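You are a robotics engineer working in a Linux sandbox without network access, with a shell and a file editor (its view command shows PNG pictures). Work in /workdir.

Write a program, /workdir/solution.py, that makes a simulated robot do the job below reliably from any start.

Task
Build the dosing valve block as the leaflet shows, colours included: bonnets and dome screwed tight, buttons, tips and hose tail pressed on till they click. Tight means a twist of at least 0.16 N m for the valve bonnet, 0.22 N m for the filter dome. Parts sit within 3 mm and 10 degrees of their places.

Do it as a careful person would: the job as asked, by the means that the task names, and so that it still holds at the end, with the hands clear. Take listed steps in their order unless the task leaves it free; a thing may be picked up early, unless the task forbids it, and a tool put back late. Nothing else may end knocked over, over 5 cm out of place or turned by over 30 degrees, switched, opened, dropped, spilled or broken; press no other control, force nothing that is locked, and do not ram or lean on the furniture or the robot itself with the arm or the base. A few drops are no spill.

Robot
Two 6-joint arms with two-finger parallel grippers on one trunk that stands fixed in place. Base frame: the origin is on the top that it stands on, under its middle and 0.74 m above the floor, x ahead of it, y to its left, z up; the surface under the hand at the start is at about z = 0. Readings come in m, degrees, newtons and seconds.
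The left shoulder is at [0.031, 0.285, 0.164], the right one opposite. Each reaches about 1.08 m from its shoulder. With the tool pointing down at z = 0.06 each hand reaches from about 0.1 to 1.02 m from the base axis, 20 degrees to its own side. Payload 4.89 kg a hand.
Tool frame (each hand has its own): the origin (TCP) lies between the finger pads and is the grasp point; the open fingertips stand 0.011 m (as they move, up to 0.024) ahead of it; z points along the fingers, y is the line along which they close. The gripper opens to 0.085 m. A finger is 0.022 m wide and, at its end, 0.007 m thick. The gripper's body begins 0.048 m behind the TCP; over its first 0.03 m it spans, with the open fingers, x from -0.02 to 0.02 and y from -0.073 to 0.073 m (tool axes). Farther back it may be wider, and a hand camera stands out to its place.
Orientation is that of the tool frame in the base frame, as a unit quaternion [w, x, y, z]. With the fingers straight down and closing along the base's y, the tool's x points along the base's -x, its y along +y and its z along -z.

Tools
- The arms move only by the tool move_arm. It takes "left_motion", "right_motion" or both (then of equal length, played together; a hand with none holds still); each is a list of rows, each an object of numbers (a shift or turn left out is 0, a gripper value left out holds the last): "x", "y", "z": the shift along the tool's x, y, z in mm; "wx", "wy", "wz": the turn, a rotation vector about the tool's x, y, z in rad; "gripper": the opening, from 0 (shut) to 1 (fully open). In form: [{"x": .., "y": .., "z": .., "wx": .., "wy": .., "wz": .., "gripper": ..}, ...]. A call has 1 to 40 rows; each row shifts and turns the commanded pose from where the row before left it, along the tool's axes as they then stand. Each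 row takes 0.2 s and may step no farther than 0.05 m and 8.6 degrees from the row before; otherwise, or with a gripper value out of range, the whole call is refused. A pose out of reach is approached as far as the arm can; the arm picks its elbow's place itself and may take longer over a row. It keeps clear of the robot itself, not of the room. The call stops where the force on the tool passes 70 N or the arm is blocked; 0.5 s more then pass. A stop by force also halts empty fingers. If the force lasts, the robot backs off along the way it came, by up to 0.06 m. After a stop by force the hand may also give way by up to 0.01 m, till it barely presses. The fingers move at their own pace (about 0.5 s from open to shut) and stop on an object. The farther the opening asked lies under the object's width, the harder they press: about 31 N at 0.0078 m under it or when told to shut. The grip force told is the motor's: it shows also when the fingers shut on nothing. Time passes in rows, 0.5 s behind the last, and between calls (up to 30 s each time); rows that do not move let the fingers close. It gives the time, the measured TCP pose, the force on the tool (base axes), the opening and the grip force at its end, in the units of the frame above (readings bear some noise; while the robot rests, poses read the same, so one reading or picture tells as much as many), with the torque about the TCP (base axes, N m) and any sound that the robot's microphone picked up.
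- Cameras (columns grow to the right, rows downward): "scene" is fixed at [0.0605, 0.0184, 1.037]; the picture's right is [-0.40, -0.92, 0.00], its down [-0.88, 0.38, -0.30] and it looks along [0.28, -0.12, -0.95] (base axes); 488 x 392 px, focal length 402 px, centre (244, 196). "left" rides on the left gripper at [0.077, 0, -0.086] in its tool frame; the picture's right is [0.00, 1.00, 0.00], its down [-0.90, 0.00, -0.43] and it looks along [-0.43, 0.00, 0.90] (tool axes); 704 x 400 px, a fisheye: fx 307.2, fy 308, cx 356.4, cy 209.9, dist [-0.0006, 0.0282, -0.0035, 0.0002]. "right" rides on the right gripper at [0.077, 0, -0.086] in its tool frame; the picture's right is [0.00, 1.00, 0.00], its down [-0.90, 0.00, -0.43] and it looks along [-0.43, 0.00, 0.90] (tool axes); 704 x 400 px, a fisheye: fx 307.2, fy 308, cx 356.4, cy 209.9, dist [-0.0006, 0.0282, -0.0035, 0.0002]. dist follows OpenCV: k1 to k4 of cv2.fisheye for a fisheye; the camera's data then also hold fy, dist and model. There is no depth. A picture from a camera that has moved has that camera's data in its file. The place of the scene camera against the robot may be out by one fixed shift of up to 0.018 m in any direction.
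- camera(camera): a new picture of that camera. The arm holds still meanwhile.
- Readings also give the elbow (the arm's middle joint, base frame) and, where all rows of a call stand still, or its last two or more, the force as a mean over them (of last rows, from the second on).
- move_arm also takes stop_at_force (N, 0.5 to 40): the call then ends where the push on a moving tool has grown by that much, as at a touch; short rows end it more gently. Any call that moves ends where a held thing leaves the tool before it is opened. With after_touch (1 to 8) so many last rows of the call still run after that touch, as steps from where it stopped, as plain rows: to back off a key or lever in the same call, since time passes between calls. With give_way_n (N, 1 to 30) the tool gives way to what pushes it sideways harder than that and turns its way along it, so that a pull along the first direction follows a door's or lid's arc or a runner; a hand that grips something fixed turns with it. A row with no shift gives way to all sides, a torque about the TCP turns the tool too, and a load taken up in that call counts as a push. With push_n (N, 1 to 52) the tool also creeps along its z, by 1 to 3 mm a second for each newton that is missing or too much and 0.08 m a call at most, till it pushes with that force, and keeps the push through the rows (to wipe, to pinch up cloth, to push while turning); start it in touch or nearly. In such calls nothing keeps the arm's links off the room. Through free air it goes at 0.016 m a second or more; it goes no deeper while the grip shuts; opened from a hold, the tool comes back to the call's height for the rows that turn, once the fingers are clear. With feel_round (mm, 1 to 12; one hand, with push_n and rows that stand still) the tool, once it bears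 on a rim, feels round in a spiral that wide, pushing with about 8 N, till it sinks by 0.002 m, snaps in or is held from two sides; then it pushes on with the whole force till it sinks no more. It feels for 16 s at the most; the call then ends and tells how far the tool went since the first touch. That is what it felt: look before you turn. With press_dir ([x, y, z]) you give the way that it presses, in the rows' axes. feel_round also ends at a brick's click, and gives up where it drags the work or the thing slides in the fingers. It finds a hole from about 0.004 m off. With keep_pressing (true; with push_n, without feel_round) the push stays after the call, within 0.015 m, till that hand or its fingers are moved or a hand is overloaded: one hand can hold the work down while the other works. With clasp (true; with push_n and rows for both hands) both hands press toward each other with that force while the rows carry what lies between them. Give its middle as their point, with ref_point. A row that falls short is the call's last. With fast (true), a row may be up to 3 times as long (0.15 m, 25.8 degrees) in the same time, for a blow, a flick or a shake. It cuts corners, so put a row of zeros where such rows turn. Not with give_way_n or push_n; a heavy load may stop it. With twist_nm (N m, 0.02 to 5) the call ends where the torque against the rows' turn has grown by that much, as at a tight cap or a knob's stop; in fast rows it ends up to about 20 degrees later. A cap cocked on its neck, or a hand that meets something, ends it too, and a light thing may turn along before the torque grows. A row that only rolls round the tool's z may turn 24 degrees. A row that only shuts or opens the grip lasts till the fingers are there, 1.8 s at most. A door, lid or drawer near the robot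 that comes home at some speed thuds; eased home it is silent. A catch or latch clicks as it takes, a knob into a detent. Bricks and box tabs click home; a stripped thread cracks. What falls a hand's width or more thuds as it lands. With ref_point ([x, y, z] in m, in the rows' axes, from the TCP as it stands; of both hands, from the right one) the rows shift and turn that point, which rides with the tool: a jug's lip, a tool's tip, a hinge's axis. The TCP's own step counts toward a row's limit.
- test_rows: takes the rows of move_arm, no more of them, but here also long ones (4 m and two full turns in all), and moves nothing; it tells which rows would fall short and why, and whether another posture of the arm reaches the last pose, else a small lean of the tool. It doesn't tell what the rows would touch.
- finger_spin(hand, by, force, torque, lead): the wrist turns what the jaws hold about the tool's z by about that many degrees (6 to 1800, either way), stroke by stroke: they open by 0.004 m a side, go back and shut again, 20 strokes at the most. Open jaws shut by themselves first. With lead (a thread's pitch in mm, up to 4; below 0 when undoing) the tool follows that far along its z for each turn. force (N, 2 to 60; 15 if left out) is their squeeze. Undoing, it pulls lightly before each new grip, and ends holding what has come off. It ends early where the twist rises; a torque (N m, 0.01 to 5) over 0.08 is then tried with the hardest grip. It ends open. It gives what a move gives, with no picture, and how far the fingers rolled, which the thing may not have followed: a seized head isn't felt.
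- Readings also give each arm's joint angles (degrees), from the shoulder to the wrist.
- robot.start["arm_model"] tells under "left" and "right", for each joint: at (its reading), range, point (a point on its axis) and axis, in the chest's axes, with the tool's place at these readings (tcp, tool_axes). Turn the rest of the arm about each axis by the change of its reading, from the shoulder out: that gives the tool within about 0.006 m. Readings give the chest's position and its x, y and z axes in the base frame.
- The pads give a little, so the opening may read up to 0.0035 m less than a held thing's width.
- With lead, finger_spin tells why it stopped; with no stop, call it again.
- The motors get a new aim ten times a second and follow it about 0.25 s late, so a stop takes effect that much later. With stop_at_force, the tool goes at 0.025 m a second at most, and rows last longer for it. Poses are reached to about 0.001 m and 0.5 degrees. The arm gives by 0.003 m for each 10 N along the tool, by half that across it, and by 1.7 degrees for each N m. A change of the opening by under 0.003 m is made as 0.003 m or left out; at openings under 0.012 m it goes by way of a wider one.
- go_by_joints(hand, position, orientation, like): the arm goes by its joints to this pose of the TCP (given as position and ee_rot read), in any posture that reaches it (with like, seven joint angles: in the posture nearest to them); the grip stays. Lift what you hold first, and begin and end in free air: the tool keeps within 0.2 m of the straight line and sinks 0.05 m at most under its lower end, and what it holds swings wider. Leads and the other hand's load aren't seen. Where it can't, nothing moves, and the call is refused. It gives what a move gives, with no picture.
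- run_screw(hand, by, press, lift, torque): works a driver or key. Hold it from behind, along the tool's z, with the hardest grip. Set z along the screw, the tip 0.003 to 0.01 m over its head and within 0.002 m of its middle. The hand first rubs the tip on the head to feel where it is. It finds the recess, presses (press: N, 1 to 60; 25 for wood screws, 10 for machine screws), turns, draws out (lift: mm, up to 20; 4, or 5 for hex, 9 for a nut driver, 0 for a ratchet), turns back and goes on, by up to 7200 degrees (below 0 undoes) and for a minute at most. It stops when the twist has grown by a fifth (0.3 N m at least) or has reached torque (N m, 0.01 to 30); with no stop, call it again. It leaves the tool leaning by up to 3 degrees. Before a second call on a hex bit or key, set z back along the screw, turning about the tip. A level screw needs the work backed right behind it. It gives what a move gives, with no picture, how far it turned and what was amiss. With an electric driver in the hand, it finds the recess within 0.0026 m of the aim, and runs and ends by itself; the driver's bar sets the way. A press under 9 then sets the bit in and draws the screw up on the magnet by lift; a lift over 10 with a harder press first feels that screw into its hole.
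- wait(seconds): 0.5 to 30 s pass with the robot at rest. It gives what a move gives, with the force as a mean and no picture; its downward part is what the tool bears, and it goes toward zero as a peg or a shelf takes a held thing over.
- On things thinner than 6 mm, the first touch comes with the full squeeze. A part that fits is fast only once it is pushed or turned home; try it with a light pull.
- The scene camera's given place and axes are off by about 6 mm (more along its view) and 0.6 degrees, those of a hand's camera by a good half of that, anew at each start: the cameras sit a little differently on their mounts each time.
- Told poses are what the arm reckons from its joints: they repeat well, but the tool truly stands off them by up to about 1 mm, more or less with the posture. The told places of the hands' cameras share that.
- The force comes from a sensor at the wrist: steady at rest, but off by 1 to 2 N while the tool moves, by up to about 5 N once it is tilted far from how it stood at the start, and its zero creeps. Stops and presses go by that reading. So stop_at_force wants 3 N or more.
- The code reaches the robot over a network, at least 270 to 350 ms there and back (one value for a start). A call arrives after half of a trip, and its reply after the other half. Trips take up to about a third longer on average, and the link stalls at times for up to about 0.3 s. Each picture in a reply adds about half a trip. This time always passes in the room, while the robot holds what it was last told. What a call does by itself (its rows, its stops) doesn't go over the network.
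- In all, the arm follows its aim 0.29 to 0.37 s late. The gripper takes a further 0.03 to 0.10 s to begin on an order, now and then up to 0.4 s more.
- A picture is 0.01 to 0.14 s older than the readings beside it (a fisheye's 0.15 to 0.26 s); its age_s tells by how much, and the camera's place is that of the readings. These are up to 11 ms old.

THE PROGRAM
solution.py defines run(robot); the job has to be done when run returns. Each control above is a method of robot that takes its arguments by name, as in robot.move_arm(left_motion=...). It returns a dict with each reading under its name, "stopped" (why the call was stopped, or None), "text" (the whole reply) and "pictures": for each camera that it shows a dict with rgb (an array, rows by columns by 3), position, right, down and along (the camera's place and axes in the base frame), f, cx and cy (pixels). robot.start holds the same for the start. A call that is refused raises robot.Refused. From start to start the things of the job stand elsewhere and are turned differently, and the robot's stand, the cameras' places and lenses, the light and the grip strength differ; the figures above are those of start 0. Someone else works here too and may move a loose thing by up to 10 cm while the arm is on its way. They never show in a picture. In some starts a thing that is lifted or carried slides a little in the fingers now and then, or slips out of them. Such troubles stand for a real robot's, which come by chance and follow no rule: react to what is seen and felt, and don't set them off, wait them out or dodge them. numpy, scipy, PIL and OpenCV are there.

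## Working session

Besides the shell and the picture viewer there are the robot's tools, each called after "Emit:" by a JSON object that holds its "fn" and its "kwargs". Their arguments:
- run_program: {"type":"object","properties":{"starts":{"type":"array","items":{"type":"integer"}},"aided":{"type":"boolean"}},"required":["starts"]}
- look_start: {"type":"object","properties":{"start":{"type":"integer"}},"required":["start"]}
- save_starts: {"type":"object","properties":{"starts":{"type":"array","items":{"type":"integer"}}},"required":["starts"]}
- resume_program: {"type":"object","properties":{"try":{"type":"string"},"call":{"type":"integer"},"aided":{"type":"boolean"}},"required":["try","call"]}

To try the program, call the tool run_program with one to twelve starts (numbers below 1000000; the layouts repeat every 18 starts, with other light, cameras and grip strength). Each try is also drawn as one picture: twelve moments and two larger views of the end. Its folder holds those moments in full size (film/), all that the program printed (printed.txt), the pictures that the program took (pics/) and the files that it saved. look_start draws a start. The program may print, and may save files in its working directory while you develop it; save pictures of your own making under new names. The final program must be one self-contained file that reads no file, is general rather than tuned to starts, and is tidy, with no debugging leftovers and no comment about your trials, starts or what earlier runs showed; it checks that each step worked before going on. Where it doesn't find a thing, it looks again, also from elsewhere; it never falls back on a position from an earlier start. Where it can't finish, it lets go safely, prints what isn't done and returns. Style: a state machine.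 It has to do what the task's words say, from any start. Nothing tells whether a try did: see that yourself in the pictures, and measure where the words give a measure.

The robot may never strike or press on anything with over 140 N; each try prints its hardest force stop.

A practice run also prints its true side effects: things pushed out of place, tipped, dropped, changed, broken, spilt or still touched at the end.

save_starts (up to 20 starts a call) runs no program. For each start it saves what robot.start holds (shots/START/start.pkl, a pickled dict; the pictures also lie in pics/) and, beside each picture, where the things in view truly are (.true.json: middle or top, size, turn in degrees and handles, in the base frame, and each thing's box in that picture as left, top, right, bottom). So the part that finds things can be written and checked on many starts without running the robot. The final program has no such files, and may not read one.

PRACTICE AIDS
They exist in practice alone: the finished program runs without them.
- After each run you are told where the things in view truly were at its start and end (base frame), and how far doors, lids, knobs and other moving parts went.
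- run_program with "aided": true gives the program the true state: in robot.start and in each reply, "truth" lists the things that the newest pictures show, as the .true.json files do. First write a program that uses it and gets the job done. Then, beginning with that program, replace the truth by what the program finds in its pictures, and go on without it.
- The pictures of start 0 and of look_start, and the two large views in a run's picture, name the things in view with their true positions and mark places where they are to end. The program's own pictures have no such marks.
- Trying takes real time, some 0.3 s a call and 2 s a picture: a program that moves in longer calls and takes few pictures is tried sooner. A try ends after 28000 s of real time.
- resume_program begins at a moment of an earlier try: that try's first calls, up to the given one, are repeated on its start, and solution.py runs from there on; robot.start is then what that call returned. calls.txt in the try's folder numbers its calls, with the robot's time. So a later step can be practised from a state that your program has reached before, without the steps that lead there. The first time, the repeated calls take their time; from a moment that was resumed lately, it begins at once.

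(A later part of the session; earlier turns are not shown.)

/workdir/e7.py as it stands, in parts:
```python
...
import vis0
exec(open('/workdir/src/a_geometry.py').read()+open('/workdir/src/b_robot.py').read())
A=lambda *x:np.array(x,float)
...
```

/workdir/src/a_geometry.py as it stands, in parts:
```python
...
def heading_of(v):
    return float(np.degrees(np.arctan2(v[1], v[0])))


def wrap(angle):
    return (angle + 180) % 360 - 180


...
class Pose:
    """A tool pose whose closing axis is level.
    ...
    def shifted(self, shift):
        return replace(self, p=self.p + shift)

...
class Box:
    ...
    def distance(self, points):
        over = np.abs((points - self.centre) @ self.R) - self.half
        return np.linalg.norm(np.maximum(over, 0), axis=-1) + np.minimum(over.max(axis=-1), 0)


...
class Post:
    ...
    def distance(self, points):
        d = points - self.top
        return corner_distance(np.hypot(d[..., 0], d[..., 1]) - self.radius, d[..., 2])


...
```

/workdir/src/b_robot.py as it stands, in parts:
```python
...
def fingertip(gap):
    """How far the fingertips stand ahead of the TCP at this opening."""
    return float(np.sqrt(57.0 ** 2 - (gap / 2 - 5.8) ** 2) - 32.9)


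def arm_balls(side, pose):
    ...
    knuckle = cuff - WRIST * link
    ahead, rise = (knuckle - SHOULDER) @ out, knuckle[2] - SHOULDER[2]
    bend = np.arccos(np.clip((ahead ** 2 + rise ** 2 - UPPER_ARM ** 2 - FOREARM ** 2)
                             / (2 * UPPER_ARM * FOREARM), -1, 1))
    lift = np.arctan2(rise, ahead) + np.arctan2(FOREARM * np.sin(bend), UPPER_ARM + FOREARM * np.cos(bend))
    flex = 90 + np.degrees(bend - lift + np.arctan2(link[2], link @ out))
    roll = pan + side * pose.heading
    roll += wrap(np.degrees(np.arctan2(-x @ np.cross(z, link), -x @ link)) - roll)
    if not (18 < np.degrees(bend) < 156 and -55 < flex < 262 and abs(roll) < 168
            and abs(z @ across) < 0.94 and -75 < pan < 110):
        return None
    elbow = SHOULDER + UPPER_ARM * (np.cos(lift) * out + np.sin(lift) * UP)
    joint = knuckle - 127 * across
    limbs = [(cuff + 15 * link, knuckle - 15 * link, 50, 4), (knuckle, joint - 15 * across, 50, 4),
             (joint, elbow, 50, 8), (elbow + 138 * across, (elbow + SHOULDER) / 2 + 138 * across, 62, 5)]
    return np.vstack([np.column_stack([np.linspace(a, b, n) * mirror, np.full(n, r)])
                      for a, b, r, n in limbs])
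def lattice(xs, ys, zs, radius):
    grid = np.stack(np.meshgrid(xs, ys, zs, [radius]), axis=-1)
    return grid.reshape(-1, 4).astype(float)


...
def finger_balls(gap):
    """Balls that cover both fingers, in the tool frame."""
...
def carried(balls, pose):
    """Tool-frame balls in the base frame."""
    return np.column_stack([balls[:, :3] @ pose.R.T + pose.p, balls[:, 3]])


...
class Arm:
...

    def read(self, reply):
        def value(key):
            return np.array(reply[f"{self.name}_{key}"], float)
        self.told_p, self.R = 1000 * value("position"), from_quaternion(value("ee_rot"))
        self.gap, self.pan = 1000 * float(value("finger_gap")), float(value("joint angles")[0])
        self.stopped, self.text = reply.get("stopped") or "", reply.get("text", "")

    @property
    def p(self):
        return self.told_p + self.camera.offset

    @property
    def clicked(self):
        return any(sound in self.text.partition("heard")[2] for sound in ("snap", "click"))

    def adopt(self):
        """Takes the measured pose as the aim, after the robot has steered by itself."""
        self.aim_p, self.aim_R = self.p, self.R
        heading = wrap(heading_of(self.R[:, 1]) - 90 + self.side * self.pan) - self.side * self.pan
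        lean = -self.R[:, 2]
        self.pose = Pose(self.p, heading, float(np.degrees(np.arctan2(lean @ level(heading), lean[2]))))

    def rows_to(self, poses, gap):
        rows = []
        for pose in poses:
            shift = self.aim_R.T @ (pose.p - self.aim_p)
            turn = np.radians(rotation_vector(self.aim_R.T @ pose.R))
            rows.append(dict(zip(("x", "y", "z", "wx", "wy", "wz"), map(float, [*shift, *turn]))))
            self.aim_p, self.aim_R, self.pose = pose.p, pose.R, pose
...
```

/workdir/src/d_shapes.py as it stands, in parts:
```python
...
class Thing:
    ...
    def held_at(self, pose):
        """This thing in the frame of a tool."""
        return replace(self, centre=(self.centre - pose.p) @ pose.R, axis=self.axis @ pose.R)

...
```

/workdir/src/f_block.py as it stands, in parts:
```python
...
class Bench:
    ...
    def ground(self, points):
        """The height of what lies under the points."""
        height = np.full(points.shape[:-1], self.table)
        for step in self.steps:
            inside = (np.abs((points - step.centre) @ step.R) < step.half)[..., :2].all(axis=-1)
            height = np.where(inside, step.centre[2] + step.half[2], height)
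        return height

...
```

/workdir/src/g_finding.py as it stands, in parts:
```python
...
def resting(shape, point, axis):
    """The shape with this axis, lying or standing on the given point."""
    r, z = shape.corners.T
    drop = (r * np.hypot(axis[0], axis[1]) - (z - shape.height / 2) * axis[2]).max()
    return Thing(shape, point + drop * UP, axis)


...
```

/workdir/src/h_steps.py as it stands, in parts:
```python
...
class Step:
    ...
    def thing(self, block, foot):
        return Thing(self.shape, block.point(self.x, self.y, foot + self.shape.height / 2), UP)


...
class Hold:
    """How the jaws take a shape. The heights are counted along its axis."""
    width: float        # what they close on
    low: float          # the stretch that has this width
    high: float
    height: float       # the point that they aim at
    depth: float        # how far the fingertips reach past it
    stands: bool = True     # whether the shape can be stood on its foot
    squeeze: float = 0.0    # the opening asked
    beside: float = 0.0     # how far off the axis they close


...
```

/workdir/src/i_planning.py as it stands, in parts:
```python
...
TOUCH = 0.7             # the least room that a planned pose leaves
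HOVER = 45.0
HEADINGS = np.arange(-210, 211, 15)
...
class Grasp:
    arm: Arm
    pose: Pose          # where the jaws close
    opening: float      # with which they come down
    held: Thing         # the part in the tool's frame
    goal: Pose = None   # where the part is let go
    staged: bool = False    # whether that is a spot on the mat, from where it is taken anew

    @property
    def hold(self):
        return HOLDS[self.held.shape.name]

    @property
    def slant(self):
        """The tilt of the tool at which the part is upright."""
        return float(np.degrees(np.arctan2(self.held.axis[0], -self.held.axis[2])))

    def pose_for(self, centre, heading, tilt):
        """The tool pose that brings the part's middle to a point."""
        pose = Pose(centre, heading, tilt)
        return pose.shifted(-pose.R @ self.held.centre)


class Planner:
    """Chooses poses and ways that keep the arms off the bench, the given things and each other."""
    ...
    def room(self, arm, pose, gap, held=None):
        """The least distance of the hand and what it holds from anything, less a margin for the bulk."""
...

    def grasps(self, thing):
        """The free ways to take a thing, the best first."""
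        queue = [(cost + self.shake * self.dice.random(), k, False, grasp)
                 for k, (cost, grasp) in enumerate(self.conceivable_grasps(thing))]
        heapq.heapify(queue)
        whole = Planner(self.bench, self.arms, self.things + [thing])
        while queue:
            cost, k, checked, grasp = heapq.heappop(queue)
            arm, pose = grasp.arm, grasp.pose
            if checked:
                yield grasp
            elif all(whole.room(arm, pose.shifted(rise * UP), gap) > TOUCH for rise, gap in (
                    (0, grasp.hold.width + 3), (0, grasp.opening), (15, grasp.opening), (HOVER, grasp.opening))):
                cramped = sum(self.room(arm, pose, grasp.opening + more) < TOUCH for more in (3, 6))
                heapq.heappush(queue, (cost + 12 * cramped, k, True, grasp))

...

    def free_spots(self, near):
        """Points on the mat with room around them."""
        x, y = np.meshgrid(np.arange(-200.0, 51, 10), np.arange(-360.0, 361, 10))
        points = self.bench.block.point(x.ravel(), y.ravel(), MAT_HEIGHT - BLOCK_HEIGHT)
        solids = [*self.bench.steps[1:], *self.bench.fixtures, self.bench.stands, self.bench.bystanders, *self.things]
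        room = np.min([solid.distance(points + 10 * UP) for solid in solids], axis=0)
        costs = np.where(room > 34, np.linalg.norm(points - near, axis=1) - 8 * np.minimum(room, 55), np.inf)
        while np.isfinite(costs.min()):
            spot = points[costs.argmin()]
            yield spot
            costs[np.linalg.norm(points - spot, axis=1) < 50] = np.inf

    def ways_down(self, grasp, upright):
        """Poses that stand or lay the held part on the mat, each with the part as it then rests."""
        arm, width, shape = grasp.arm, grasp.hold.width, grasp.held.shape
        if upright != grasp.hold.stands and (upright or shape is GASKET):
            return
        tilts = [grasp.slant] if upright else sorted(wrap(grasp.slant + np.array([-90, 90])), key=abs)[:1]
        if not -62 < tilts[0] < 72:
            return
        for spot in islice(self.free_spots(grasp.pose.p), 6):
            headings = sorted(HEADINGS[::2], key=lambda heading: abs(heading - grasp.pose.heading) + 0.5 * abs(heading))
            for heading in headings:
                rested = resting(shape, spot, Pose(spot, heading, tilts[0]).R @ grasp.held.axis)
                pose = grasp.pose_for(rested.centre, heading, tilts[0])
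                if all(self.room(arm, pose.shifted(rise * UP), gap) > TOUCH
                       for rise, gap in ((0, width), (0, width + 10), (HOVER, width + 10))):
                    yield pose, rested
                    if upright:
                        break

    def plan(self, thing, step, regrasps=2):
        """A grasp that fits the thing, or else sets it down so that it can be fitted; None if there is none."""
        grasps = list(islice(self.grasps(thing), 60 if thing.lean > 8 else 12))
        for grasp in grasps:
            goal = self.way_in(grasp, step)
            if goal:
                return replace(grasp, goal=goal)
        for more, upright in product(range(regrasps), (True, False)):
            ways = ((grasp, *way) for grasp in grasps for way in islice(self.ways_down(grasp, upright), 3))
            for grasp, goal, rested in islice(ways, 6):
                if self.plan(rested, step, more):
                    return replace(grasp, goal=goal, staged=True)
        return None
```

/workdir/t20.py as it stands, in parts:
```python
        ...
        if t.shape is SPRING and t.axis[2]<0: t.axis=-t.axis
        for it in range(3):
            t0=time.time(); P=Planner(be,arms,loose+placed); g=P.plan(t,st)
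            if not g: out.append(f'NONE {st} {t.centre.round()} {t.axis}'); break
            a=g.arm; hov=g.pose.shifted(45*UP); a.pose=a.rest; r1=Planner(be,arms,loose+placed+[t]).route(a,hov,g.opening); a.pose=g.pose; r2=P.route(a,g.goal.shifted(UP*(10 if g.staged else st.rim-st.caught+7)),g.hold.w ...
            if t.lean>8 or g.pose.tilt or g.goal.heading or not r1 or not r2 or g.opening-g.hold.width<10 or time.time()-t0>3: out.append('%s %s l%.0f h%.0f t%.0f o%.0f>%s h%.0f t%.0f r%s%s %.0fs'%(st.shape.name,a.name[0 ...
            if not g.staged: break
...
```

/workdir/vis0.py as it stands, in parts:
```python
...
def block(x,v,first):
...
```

```bash
cd /workdir && python - <<'E'
s=open('src/i_planning.py').read()
s=s.replace('''    opening: float      # with which they come down
''','''    width: float        # what they close on
    opening: float      # with which they come down
''')
s=s.replace('''    @property
    def slant(self):
        """The tilt of the tool at which the part is upright."""
        return float(np.degrees(np.arctan2(self.held.axis[0], -self.held.axis[2])))
''','''    @property
    def by_the_ends(self):
        return abs(self.held.axis[1]) > 0.7

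    @property
    def slant(self):
        """The tilt of the tool at which the part is upright."""
        return float(np.degrees(np.arctan2(self.held.axis[0], -self.held.axis[2])))

    @property
    def rights(self):
        """Whether the arm can tilt the part upright."""
        return not self.by_the_ends and -62 < self.slant < 72
''')
i=s.index('    def grasps(self, thing):'); j=s.index('    def free_spots')
s=s[:i]+'''    def grasps(self, thing, choices, cost_of):
        """The free ones of the given ways to take a thing, the best first; cost_of may rule one out by None."""
        queue = [(cost + self.shake * self.dice.random(), k, 0, grasp) for k, (cost, grasp) in enumerate(choices)]
        heapq.heapify(queue)
        whole = Planner(self.bench, self.arms, self.things + [thing])
        while queue:
            cost, k, stage, grasp = heapq.heappop(queue)
            arm, pose = grasp.arm, grasp.pose
            if stage == 0:
                more = cost_of(grasp)
            elif stage == 1:
                free = all(whole.room(arm, pose.shifted(rise * UP), gap) > TOUCH for rise, gap in (
                    (0, grasp.opening), (0, grasp.width + 3), (15, grasp.opening), (HOVER, grasp.opening)))
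                more = sum(12 * (self.room(arm, pose, grasp.opening + wider) < TOUCH) for wider in (3, 6)) if free else None
            else:
                yield grasp
                continue
            if more is not None:
                heapq.heappush(queue, (cost + more, k, stage + 1, grasp))

    def above_ground(self, pose, width):
        """The pose, raised so far that the fingertips clear the ground."""
        corners = carried(lattice([-11, 11], [-width / 2 - 3, width / 2 + 3], [fingertip(width)], 0), pose)[:, :3]
        return pose.shifted(max(0, (self.bench.ground(corners) + TOUCH + 0.2 - corners[:, 2]).max()) * UP)

    def choices(self, thing):
        """The conceivable ways to take a thing, each with its cost."""
        hold = HOLDS[thing.shape.name]
        plumb = abs(thing.axis[2]) > 0.99
        headings = HEADINGS if plumb else heading_of(thing.axis) + np.arange(-360, 361, 180)
        tilts = (0, 12, -12, 25, -25, 40, 55, -45, 65) if plumb else range(-60, 71, 5)
        if thing.shape is GASKET and thing.at(0)[2] - self.bench.ground(thing.centre) > 3:
            # Its wall is taken between the rails on which it lies.
            headings = self.bench.block.heading + np.array([-105, -90, -75, 75, 90, 105])
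        shifts = [(0, 0), (3, 0), (6, 0)] if plumb else list(product(np.arange(-12, 13, 2.0), (0, 3)))
        band = np.array([thing.at(height) for height in np.arange(hold.low + 0.25, hold.high, 0.5)])
        tip, ways = fingertip(hold.width), []
        for heading, tilt in product(headings[abs(headings) < 235], tilts):
            aimed = Pose(thing.at(hold.height), heading, tilt)
            R = aimed.R
            aimed = self.above_ground(aimed.shifted(R @ [0, hold.beside, hold.depth - tip]), hold.width)
            for slide, rise in shifts:
                pose = aimed.shifted(slide * thing.axis + rise * UP)
                x, _, z = ((band - pose.p) @ R).T
                contact = 0.5 * ((abs(x) < 10) & (z < tip - 0.8)).sum()
                if contact >= min(4.5, 0.6 * (hold.high - hold.low)):
                    ways.append((2.5 * max(0, 10 - contact) + (2 if plumb else 0.4) * abs(slide) + 2 * rise, pose, hold.width))
        if 80 < thing.lean < 100:
            for heading, tilt in product(headings[abs(headings + 90) < 235] + 90, (0, 20, -20, 40)):
                pose, length = Pose(thing.centre, heading, tilt), thing.shape.height
                pose = pose.shifted(pose.R[:, 2] * (thing.shape.radius - fingertip(length)))
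                ways.append((60, self.above_ground(pose, length), length))
        return [(cost + 0.08 * abs(pose.heading) + 4 * (12 - spare) + 0.1 * max(0, -arm.side * (pose.p[1] + 30)),
                 Grasp(arm, pose, width, width + spare, held))
                for cost, pose, width, held in ((*way, thing.held_at(way[1])) for way in ways)
                for arm, spare in product(self.arms, (12, 7))]

    def cost_to_right(self, grasp):
        if not grasp.rights:
            return None
        tilt, slant = grasp.pose.tilt, grasp.slant
        return abs(tilt) if abs(slant - tilt) < 10 else ((tilt - 15) ** 2 + (slant - 10) ** 2) / 100

    def cost_to_fit(self, grasp, step):
        """None where the fingers are in the way, or where a part to be screwed isn't held along the tool."""
        if not grasp.rights or (step.torque and (abs(grasp.slant) > 4 or abs(grasp.held.centre[0]) > 2)):
            return None
        pose = grasp.pose_for(step.thing(self.bench.block, step.caught).centre, 0, grasp.slant)
        balls = carried(finger_balls(round(grasp.width, 1)), pose)
        below = [thing for thing in self.things if np.linalg.norm(thing.centre - pose.p) < 70]
        if min((solid.distance(balls[:, :3]) - balls[:, 3]).min() for solid in
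               (self.bench.steps[-1], *self.bench.bosses, *below)) < TOUCH:
            return None
        return self.cost_to_right(grasp)

    def way_in(self, grasp, step):
        """The pose at which a grasp has brought its part far enough into its place; None if there is none."""
        centre, width = step.thing(self.bench.block, step.caught).centre, grasp.width
        for heading in sorted(HEADINGS, key=lambda heading: abs(heading) + 0.3 * abs(heading - grasp.pose.heading)):
            pose = grasp.pose_for(centre, heading, grasp.slant)
            if all(self.room(grasp.arm, pose.shifted(rise * UP), gap) > TOUCH for rise, gap in (
                    (0, width), (0, width + 8), (20, width + 8), (step.rim - step.caught + 50, width))):
                return pose
        return None

'''+s[j:]
i=s.index('    def ways_down')
s=s[:i]+'''    def ways_down(self, grasp, upright):
        """Poses that stand or lay the held part on the mat, each with the part as it then rests."""
        tilt = grasp.slant
        if not upright:
            tilt = grasp.pose.tilt if grasp.by_the_ends else min(wrap(tilt + np.array([-90, 90])), key=abs)
        headings = sorted(HEADINGS[::2], key=lambda heading: abs(heading - grasp.pose.heading) + 0.5 * abs(heading))
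        for spot in islice(self.free_spots(grasp.pose.p), 6):
            for heading in headings:
                rested = resting(grasp.held.shape, spot, Pose(spot, heading, tilt).R @ grasp.held.axis)
                pose = grasp.pose_for(rested.centre, heading, tilt)
                if all(self.room(grasp.arm, pose.shifted((rise + 1.5) * UP), grasp.width + wider) > TOUCH
                       for rise, wider in ((0, 0), (0, 10), (HOVER + 40, 10))):
                    yield pose, rested
                    if upright:
                        break

    def plan(self, thing, step, regrasps=2):
        """A grasp that fits the thing, or else sets it down so that it can be fitted; None if there is none."""
        choices = self.choices(thing)
        for grasp in islice(self.grasps(thing, choices, lambda grasp: self.cost_to_fit(grasp, step)), 20):
            goal = self.way_in(grasp, step)
            if goal:
                return replace(grasp, goal=goal)
        for more, upright in product(range(regrasps), (True, False)):
            if upright and not HOLDS[thing.shape.name].stands or not upright and step.torque and not more:
                continue
            cost_of = self.cost_to_right if upright else lambda grasp: 0.5 * abs(grasp.pose.tilt)
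            ways = ((grasp, *way) for grasp in islice(self.grasps(thing, choices, cost_of), 20)
                    for way in self.ways_down(grasp, upright))
            for grasp, goal, rested in islice(ways, 14):
                if self.plan(rested, step, more):
                    return replace(grasp, goal=goal, staged=True)
        return None
'''
open('src/i_planning.py','w').write(s)
s=open('src/b_robot.py').read()
s=s.replace("18 < np.degrees(bend) < 156","18 < np.degrees(bend) < 160")
open('src/b_robot.py','w').write(s)
s=open('t20.py').read()
s=s.replace("g.hold.width","g.width").replace("        for it in range(3):","        if t.shape is SPRING: t=resting(SPRING,A(*t.centre[:2],be.ground(t.centre)),UP)\n        t.centre[2]=max(t.centre[2],resting(t.shape,A(*t.centre[:2],be.ground(t.centre)),t.axis).centre[2])\n        for it in range(3):")
s=s.replace("if t.lean>8 or g.pose.tilt or","if t.lean>8 or abs(g.pose.tilt)>12 or")
open('t20.py','w').write(s)
E
export OMP_NUM_THREADS=1 OPENBLAS_NUM_THREADS=1; (python t20.py 0 1 2 3 4 5 > v/o1.txt 2>&1 &); python t20.py 6 7 9 11 15 17; sleep 10; cat v/o1.txt
```

```text
6 72s NONE gasket (left) [ 255. -165.   19.] [-0.  0.  1.] | NONE seat (right) [ 187. -318.   10.] [0.28 0.11 0.95] | bonnet l l91 h121 t-20 o12>S h60 t71 r33 1s | tip r l90 h21 t15 o12>S h-30 t15 r33 4s | tip r l90 h150 t30 o12> h0 t-60 r35 1s
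7 140s NONE gasket (left) [ 205. -165.   18.] [-0.  0.  1.] | NONE bonnet (right) [498. 149.  20.] [0.91 0.42 0.  ] | button r l0 h0 t25 o12> h0 t25 r33 0s | tip r l86 h25 t0 o12>S h30 t0 r33 2s | tip r l86 h-60 t60 o12> h0 t-26 r33 0s
9 66s NONE gasket (left) [ 255. -165.   19.] [-0. -0.  1.] | bonnet l l91 h-84 t40 o12>S h-120 t-51 r33 0s | nozzle l l91 h19 t60 o12> h0 t-31 r33 1s | tip r l90 h43 t5 o12>S h-30 t5 r33 2s | tip r l90 h150 t30 o12> h0 t-60 r35 1s
11 93s NONE gasket (left) [ 255. -166.   19.] [0. 0. 1.] | filter r l89 h1 t55 o12> h0 t-34 r33 0s | bonnet l l91 h-5 t40 o12>S h0 t-51 r33 0s | NONE purple tip (right) [ 185. -220.    8.] [ 0.72 -0.64  0.28]
15 8s NONE gasket (left) [ 255. -165.   18.] [0. 0. 1.] | seat r l0 h30 t25 o12>S h30 t25 r33 0s | bonnet l l90 h-42 t55 o12>S h0 t-35 r33 0s | tip r l88 h52 t45 o12> h0 t-43 r33 0s
17 148s NONE gasket (left) [255. -65.  18.] [-0. -0.  1.] | tip r l90 h15 t5 o12>S h-30 t5 r33 1s | tip r l90 h150 t65 o12> h0 t-25 r35 0s
0 6s NONE gasket (left) [ 255. -165.   18.] [-0.  0.  1.] | bonnet l l90 h28 t60 o12>S h30 t-30 r33 0s | tip r l90 h74 t30 o12> h0 t-60 r33 0s
1 96s NONE gasket (left) [ 255. -115.   18.] [0. 0. 1.] | tip r l92 h175 t50 o12> h0 t-42 r35 1s
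2 112s NONE gasket (left) [ 255. -165.   18.] [-0. -0.  1.] | bonnet l l91 h57 t0 o12>S h60 t1 r33 4s | bonnet l l90 h-120 t60 o12>S h-120 t-30 r33 0s
3 173s NONE gasket (left) [ 255. -165.   19.] [0. 0. 1.] | bonnet l l90 h-70 t35 o12>S h-120 t-55 r33 0s | tip r l93 h-4 t0 o12>S h0 t3 r33 1s | tip r l90 h180 t30 o12> h0 t-60 r35 1s
4 21s NONE gasket (left) [255. -66.  18.] [ 0. -0.  1.] | NONE spring (right) [434. 220.  19.] [0. 0. 1.] | bonnet l l91 h-77 t30 o12>S h-120 t-61 r33 0s | tip r l91 h61 t0 o12>S h-30 t1 r33 2s | tip r l90 h150 t45 o12> h0 t-45 r33 1s
5 62s NONE gasket (left) [ 255. -165.   18.] [-0.  0.  1.] | bonnet l l91 h57 t0 o12>S h60 t1 r33 4s | bonnet l l90 h-120 t50 o12>S h-120 t-40 r33 0s | tip r l89 h50 t5 o12>S h0 t4 r33 2s | tip r l90 h180 t55 o12> h0 t-35 r55 1s
```

```bash
cd /workdir && ls && wc -l src/*.py && cat src/a_geometry.py src/b_robot.py
```

```text
__pycache__
dev.py
e5.py
e6.py
e7.py
exp.py
fit0.py
geo.py
lib.py
mont.py
pf.py
pics
pm.py
r5.py
runs
shots
solution.py
src
start0
t1.py
t10.py
t11.py
t12.py
t13.py
t14.py
t15.py
t16.py
t17.py
t18.py
t19.py
t2.py
t20.py
t3.py
t4.py
t5.py
t6.py
t7.py
t8.py
t9.py
up.py
v
vis0.py
  136 src/a_geometry.py
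  173 src/b_robot.py
  147 src/c_camera.py
  138 src/d_shapes.py
   50 src/e_parts.py
  236 src/f_block.py
  144 src/g_finding.py
   65 src/h_steps.py
  223 src/i_planning.py
 1312 total
"""Builds the dosing valve block of the leaflet with a two-armed robot.

Lengths are in millimetres and angles in degrees unless a name says otherwise.
The hand cameras are calibrated on the block and on the fingers, every part is
found by matching its turned outline to the pictures, and a state machine
(class Job) picks, checks, fits and fastens the parts in the leaflet's order.
"""
import heapq
from collections import Counter
from dataclasses import dataclass, replace
from functools import lru_cache
from itertools import islice, product

import cv2
import numpy as np
from scipy import ndimage

UP = np.array([0.0, 0.0, 1.0])


# ---------------------------------------------------------------- geometry

def unit(v):
    v = np.asarray(v, float)
    return v / (np.linalg.norm(v, axis=-1, keepdims=True) + 1e-12)


def rotation(vector_deg):
    return cv2.Rodrigues(np.radians(np.asarray(vector_deg, float)))[0]


def rotation_vector(matrix):
    return np.degrees(cv2.Rodrigues(matrix)[0].ravel())


def about_z(angle):
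    c, s = np.cos(np.radians(angle)), np.sin(np.radians(angle))
    return np.array([[c, -s, 0], [s, c, 0], [0, 0, 1]])


def about_y(angle):
    c, s = np.cos(np.radians(angle)), np.sin(np.radians(angle))
    return np.array([[c, 0, s], [0, 1, 0], [-s, 0, c]])


def level(heading):
    """The horizontal unit vector with this heading."""
    return about_z(heading)[:, 0]


def heading_of(v):
    return float(np.degrees(np.arctan2(v[1], v[0])))


def wrap(angle):
    return (angle + 180) % 360 - 180


def angle_between(a, b):
    return float(np.degrees(np.arccos(np.clip(unit(a) @ unit(b), -1, 1))))


def frame_along(axis):
    """A rotation whose z is the given axis."""
    z = unit(axis)
    x = np.eye(3)[np.argmin(np.abs(z))]
    x = unit(x - z * (x @ z))
    return np.column_stack([x, np.cross(z, x), z])


def from_quaternion(q):
    w, x, y, z = unit(q)
    skew = np.array([[0, -z, y], [z, 0, -x], [-y, x, 0]])
    return np.eye(3) + 2 * w * skew + 2 * skew @ skew


@dataclass(frozen=True)
class Pose:
    """A tool pose whose closing axis is level.

    At heading 0 and tilt 0 the fingers point down and the camera looks ahead;
    a positive tilt raises the camera and leans the hand toward its heading.
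    """
    p: np.ndarray
    heading: float = 0.0
    tilt: float = 0.0

    @property
    def R(self):
        return about_z(self.heading) @ np.diag([-1.0, 1.0, -1.0]) @ about_y(self.tilt)

    def shifted(self, shift):
        return replace(self, p=self.p + shift)

    def at_height(self, z):
        return replace(self, p=np.array([self.p[0], self.p[1], z]))

    def toward(self, other, share):
        return Pose(self.p + share * (other.p - self.p),
                    self.heading + share * (other.heading - self.heading),
                    self.tilt + share * (other.tilt - self.tilt))


@dataclass
class Box:
    centre: np.ndarray
    R: np.ndarray
    half: np.ndarray

    def distance(self, points):
        over = np.abs((points - self.centre) @ self.R) - self.half
        return np.linalg.norm(np.maximum(over, 0), axis=-1) + np.minimum(over.max(axis=-1), 0)


@dataclass
class Post:
    """An upright cylinder that reaches down to the table."""
    top: np.ndarray
    radius: float

    def distance(self, points):
        d = points - self.top
        return corner_distance(np.hypot(d[..., 0], d[..., 1]) - self.radius, d[..., 2])


def corner_distance(a, b):
    """The distance from a corner, given those from its two faces; negative inside."""
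    return np.hypot(np.maximum(a, 0), np.maximum(b, 0)) + np.minimum(np.maximum(a, b), 0)


def ray_hits_box(origin, rays, low, high):
    """Which of the segments origin .. origin + ray cross an axis-parallel box."""
    rays = np.where(np.abs(rays) < 1e-9, 1e-9, rays)
    a, b = (np.asarray(low) - origin) / rays, (np.asarray(high) - origin) / rays
    enter, leave = np.minimum(a, b).max(axis=-1), np.maximum(a, b).min(axis=-1)
    return (enter < np.minimum(leave, 1)) & (leave > 0)


# ---------------------------------------------------------------- the robot

FULL_GAP = 85.0
SHOULDER = np.array([60.0, -420.0, 164.0])      # the right one; the left is its mirror image
UPPER_ARM, FOREARM, SIDESTEP, WRIST, HAND = 425.0, 392.0, 133.5, 100.0, 242.0
ROW_STEP, ROW_TURN = 45.0, 7.8


def fingertip(gap):
    """How far the fingertips stand ahead of the TCP at this opening."""
    return float(np.sqrt(57.0 ** 2 - (gap / 2 - 5.8) ** 2) - 32.9)


def arm_balls(side, pose):
    """Balls (x, y, z, radius) that cover an arm at a tool pose; None if it can't get there."""
    mirror = np.array([1.0, -side, 1.0])
    x, _, z = pose.R.T * mirror
    cuff = pose.p * mirror - HAND * z
    offset = cuff - SHOULDER
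    span = np.hypot(offset[0], offset[1])
    if span < SIDESTEP + 35:
        return None
    pan = heading_of(offset) - np.degrees(np.arcsin(SIDESTEP / span))
    out, across = level(pan), level(pan + 90)
    link = unit(np.cross(z, across))
    knuckle = cuff - WRIST * link
    ahead, rise = (knuckle - SHOULDER) @ out, knuckle[2] - SHOULDER[2]
    bend = np.arccos(np.clip((ahead ** 2 + rise ** 2 - UPPER_ARM ** 2 - FOREARM ** 2)
                             / (2 * UPPER_ARM * FOREARM), -1, 1))
    lift = np.arctan2(rise, ahead) + np.arctan2(FOREARM * np.sin(bend), UPPER_ARM + FOREARM * np.cos(bend))
    flex = 90 + np.degrees(bend - lift + np.arctan2(link[2], link @ out))
    roll = pan + side * pose.heading
    roll += wrap(np.degrees(np.arctan2(-x @ np.cross(z, link), -x @ link)) - roll)
    if not (18 < np.degrees(bend) < 160 and -55 < flex < 262 and abs(roll) < 168
            and abs(z @ across) < 0.94 and -75 < pan < 110):
        return None
    elbow = SHOULDER + UPPER_ARM * (np.cos(lift) * out + np.sin(lift) * UP)
    joint = knuckle - 127 * across
    limbs = [(cuff + 15 * link, knuckle - 15 * link, 50, 4), (knuckle, joint - 15 * across, 50, 4),
             (joint, elbow, 50, 8), (elbow + 138 * across, (elbow + SHOULDER) / 2 + 138 * across, 62, 5)]
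    return np.vstack([np.column_stack([np.linspace(a, b, n) * mirror, np.full(n, r)])
                      for a, b, r, n in limbs])


def lattice(xs, ys, zs, radius):
    grid = np.stack(np.meshgrid(xs, ys, zs, [radius]), axis=-1)
    return grid.reshape(-1, 4).astype(float)


HAND_BODY = np.vstack([
    lattice([-12, 0, 12], [-18, 0, 18], [-57], 9),
    lattice([-10, 10], [-56, -36, -12, 12, 36, 56], [-68, -86], 13),
    lattice([0], [0], [-112, -135], 42),
    lattice([0], [0], [-160, -185, -210, -242], 45),
    lattice([-46], [-18, 0, 18], [-102, -120], 14),
    lattice([52, 70], [0], [-102], 14),
    lattice([77, 90], [-7, 7], [-92, -106], 12)])


@lru_cache(maxsize=200)
def finger_balls(gap):
    """Balls that cover both fingers, in the tool frame."""
    g, t = gap / 2, fingertip(gap)
    one = np.vstack([
        lattice([-11, 11], [g, g + 7], [t], 0),
        lattice([-9, -4.5, 0, 4.5, 9], [g + 2, g + 5.5], [t - 2], 2),
        lattice([-8, -3, 3, 8], [g + 3, g + 11], t - np.array([7, 12, 18, 24, 30]), 3.2),
        lattice([-8, 0, 8], [g + 8, g + 21], [t - 38, t - 47], 7),
        lattice([-8, 8], [0.6 * g + 36], [t - 62], 10)])
    return np.vstack([one, one * [1, -1, 1, 1]])


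def carried(balls, pose):
    """Tool-frame balls in the base frame."""
    return np.column_stack([balls[:, :3] @ pose.R.T + pose.p, balls[:, 3]])


def eased(start, end, step=ROW_STEP):
    """Poses from start to end, close enough for one row each and slowing toward the end."""
    turn = np.hypot(end.heading - start.heading, end.tilt - start.tilt)
    rows = max(np.linalg.norm(end.p - start.p) / step, turn / ROW_TURN)
    if rows < 1e-4:
        return []
    n = int(np.ceil(rows))
    return [start.toward(end, k / n) for k in [*range(1, n), n - 0.4, n - 0.1, n]]


class Arm:
    """Moves one arm, and keeps track of the pose that its motors aim at."""

    def __init__(self, robot, name):
        self.robot, self.name = robot, name
        self.side = 1 if name == "left" else -1
        self.rest = Pose(np.array([480.0, 500 * self.side, 360]), 25 * self.side)
        self.read(robot.start)
        self.camera = Camera(robot.start["pictures"][name], self.told_p, self.R)
        self.adopt()

    def read(self, reply):
        def value(key):
            return np.array(reply[f"{self.name}_{key}"], float)
        self.told_p, self.R = 1000 * value("position"), from_quaternion(value("ee_rot"))
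        self.gap, self.pan = 1000 * float(value("finger_gap")), float(value("joint angles")[0])
        self.stopped, self.text = reply.get("stopped") or "", reply.get("text", "")

    @property
    def p(self):
        return self.told_p + self.camera.offset

    @property
    def clicked(self):
        return any(sound in self.text.partition("heard")[2] for sound in ("snap", "click"))

    def adopt(self):
        """Takes the measured pose as the aim, after the robot has steered by itself."""
        self.aim_p, self.aim_R = self.p, self.R
        heading = wrap(heading_of(self.R[:, 1]) - 90 + self.side * self.pan) - self.side * self.pan
        lean = -self.R[:, 2]
        self.pose = Pose(self.p, heading, float(np.degrees(np.arctan2(lean @ level(heading), lean[2]))))

    def rows_to(self, poses, gap):
        rows = []
        for pose in poses:
            shift = self.aim_R.T @ (pose.p - self.aim_p)
            turn = np.radians(rotation_vector(self.aim_R.T @ pose.R))
            rows.append(dict(zip(("x", "y", "z", "wx", "wy", "wz"), map(float, [*shift, *turn]))))
            self.aim_p, self.aim_R, self.pose = pose.p, pose.R, pose
        if gap is not None:
            rows[0]["gripper"] = float(np.clip(gap / FULL_GAP, 0, 1))
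        return rows

    def play(self, rows, **options):
        self.read(self.robot.move_arm(**{f"{self.name}_motion": rows}, **options))

    def move(self, *stops, gap=None, step=ROW_STEP, **options):
        """Goes through the given poses; tells whether it got to the last one."""
        poses = [pose for a, b in zip((self.pose, *stops), stops) for pose in eased(a, b, step)]
        poses = poses or [self.pose]
        if angle_between(self.aim_R[:, 1], self.pose.R[:, 1]) > 0.7:
            poses.insert(0, self.pose)
        for first in range(0, len(poses), 40):
            self.play(self.rows_to(poses[first:first + 40], gap), **options)
            miss, twist = self.p - self.aim_p, rotation_vector(self.aim_R.T @ self.R)
            if self.stopped or np.linalg.norm(miss) > 8 or np.linalg.norm(twist) > 4:
                self.adopt()
                return False
        if not options:
            self.aim_p = self.aim_p + miss * (0.9 if np.linalg.norm(miss) > 1.2 else 0.5)
            self.aim_R = self.aim_R @ rotation(twist * (0.9 if np.linalg.norm(twist) > 0.7 else 0.4))
        return True

    def lower(self, z, step=4.5):
        """Goes straight down to this height or to the first touch; tells whether it touched nothing."""
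        return self.move(self.pose.at_height(z), step=step, stop_at_force=4.5)

    def push(self, force, **options):
        if abs(self.pose.tilt) > 5:
            options["press_dir"] = [float(c) for c in self.R.T @ -UP]
        self.play([{}] * 8, push_n=force, **options)
        self.adopt()

    def spin(self, by, torque, lead):
        self.read(self.robot.finger_spin(hand=self.name, by=by, force=25, torque=torque, lead=lead))
        self.adopt()

    def grip(self, gap):
        self.play([{"gripper": float(np.clip(gap / FULL_GAP, 0, 1))}, {}])

    def look(self):
        picture = self.robot.camera(camera=self.name)["pictures"][self.name]
        return View(self.camera, picture, self.told_p, self.gap)
```

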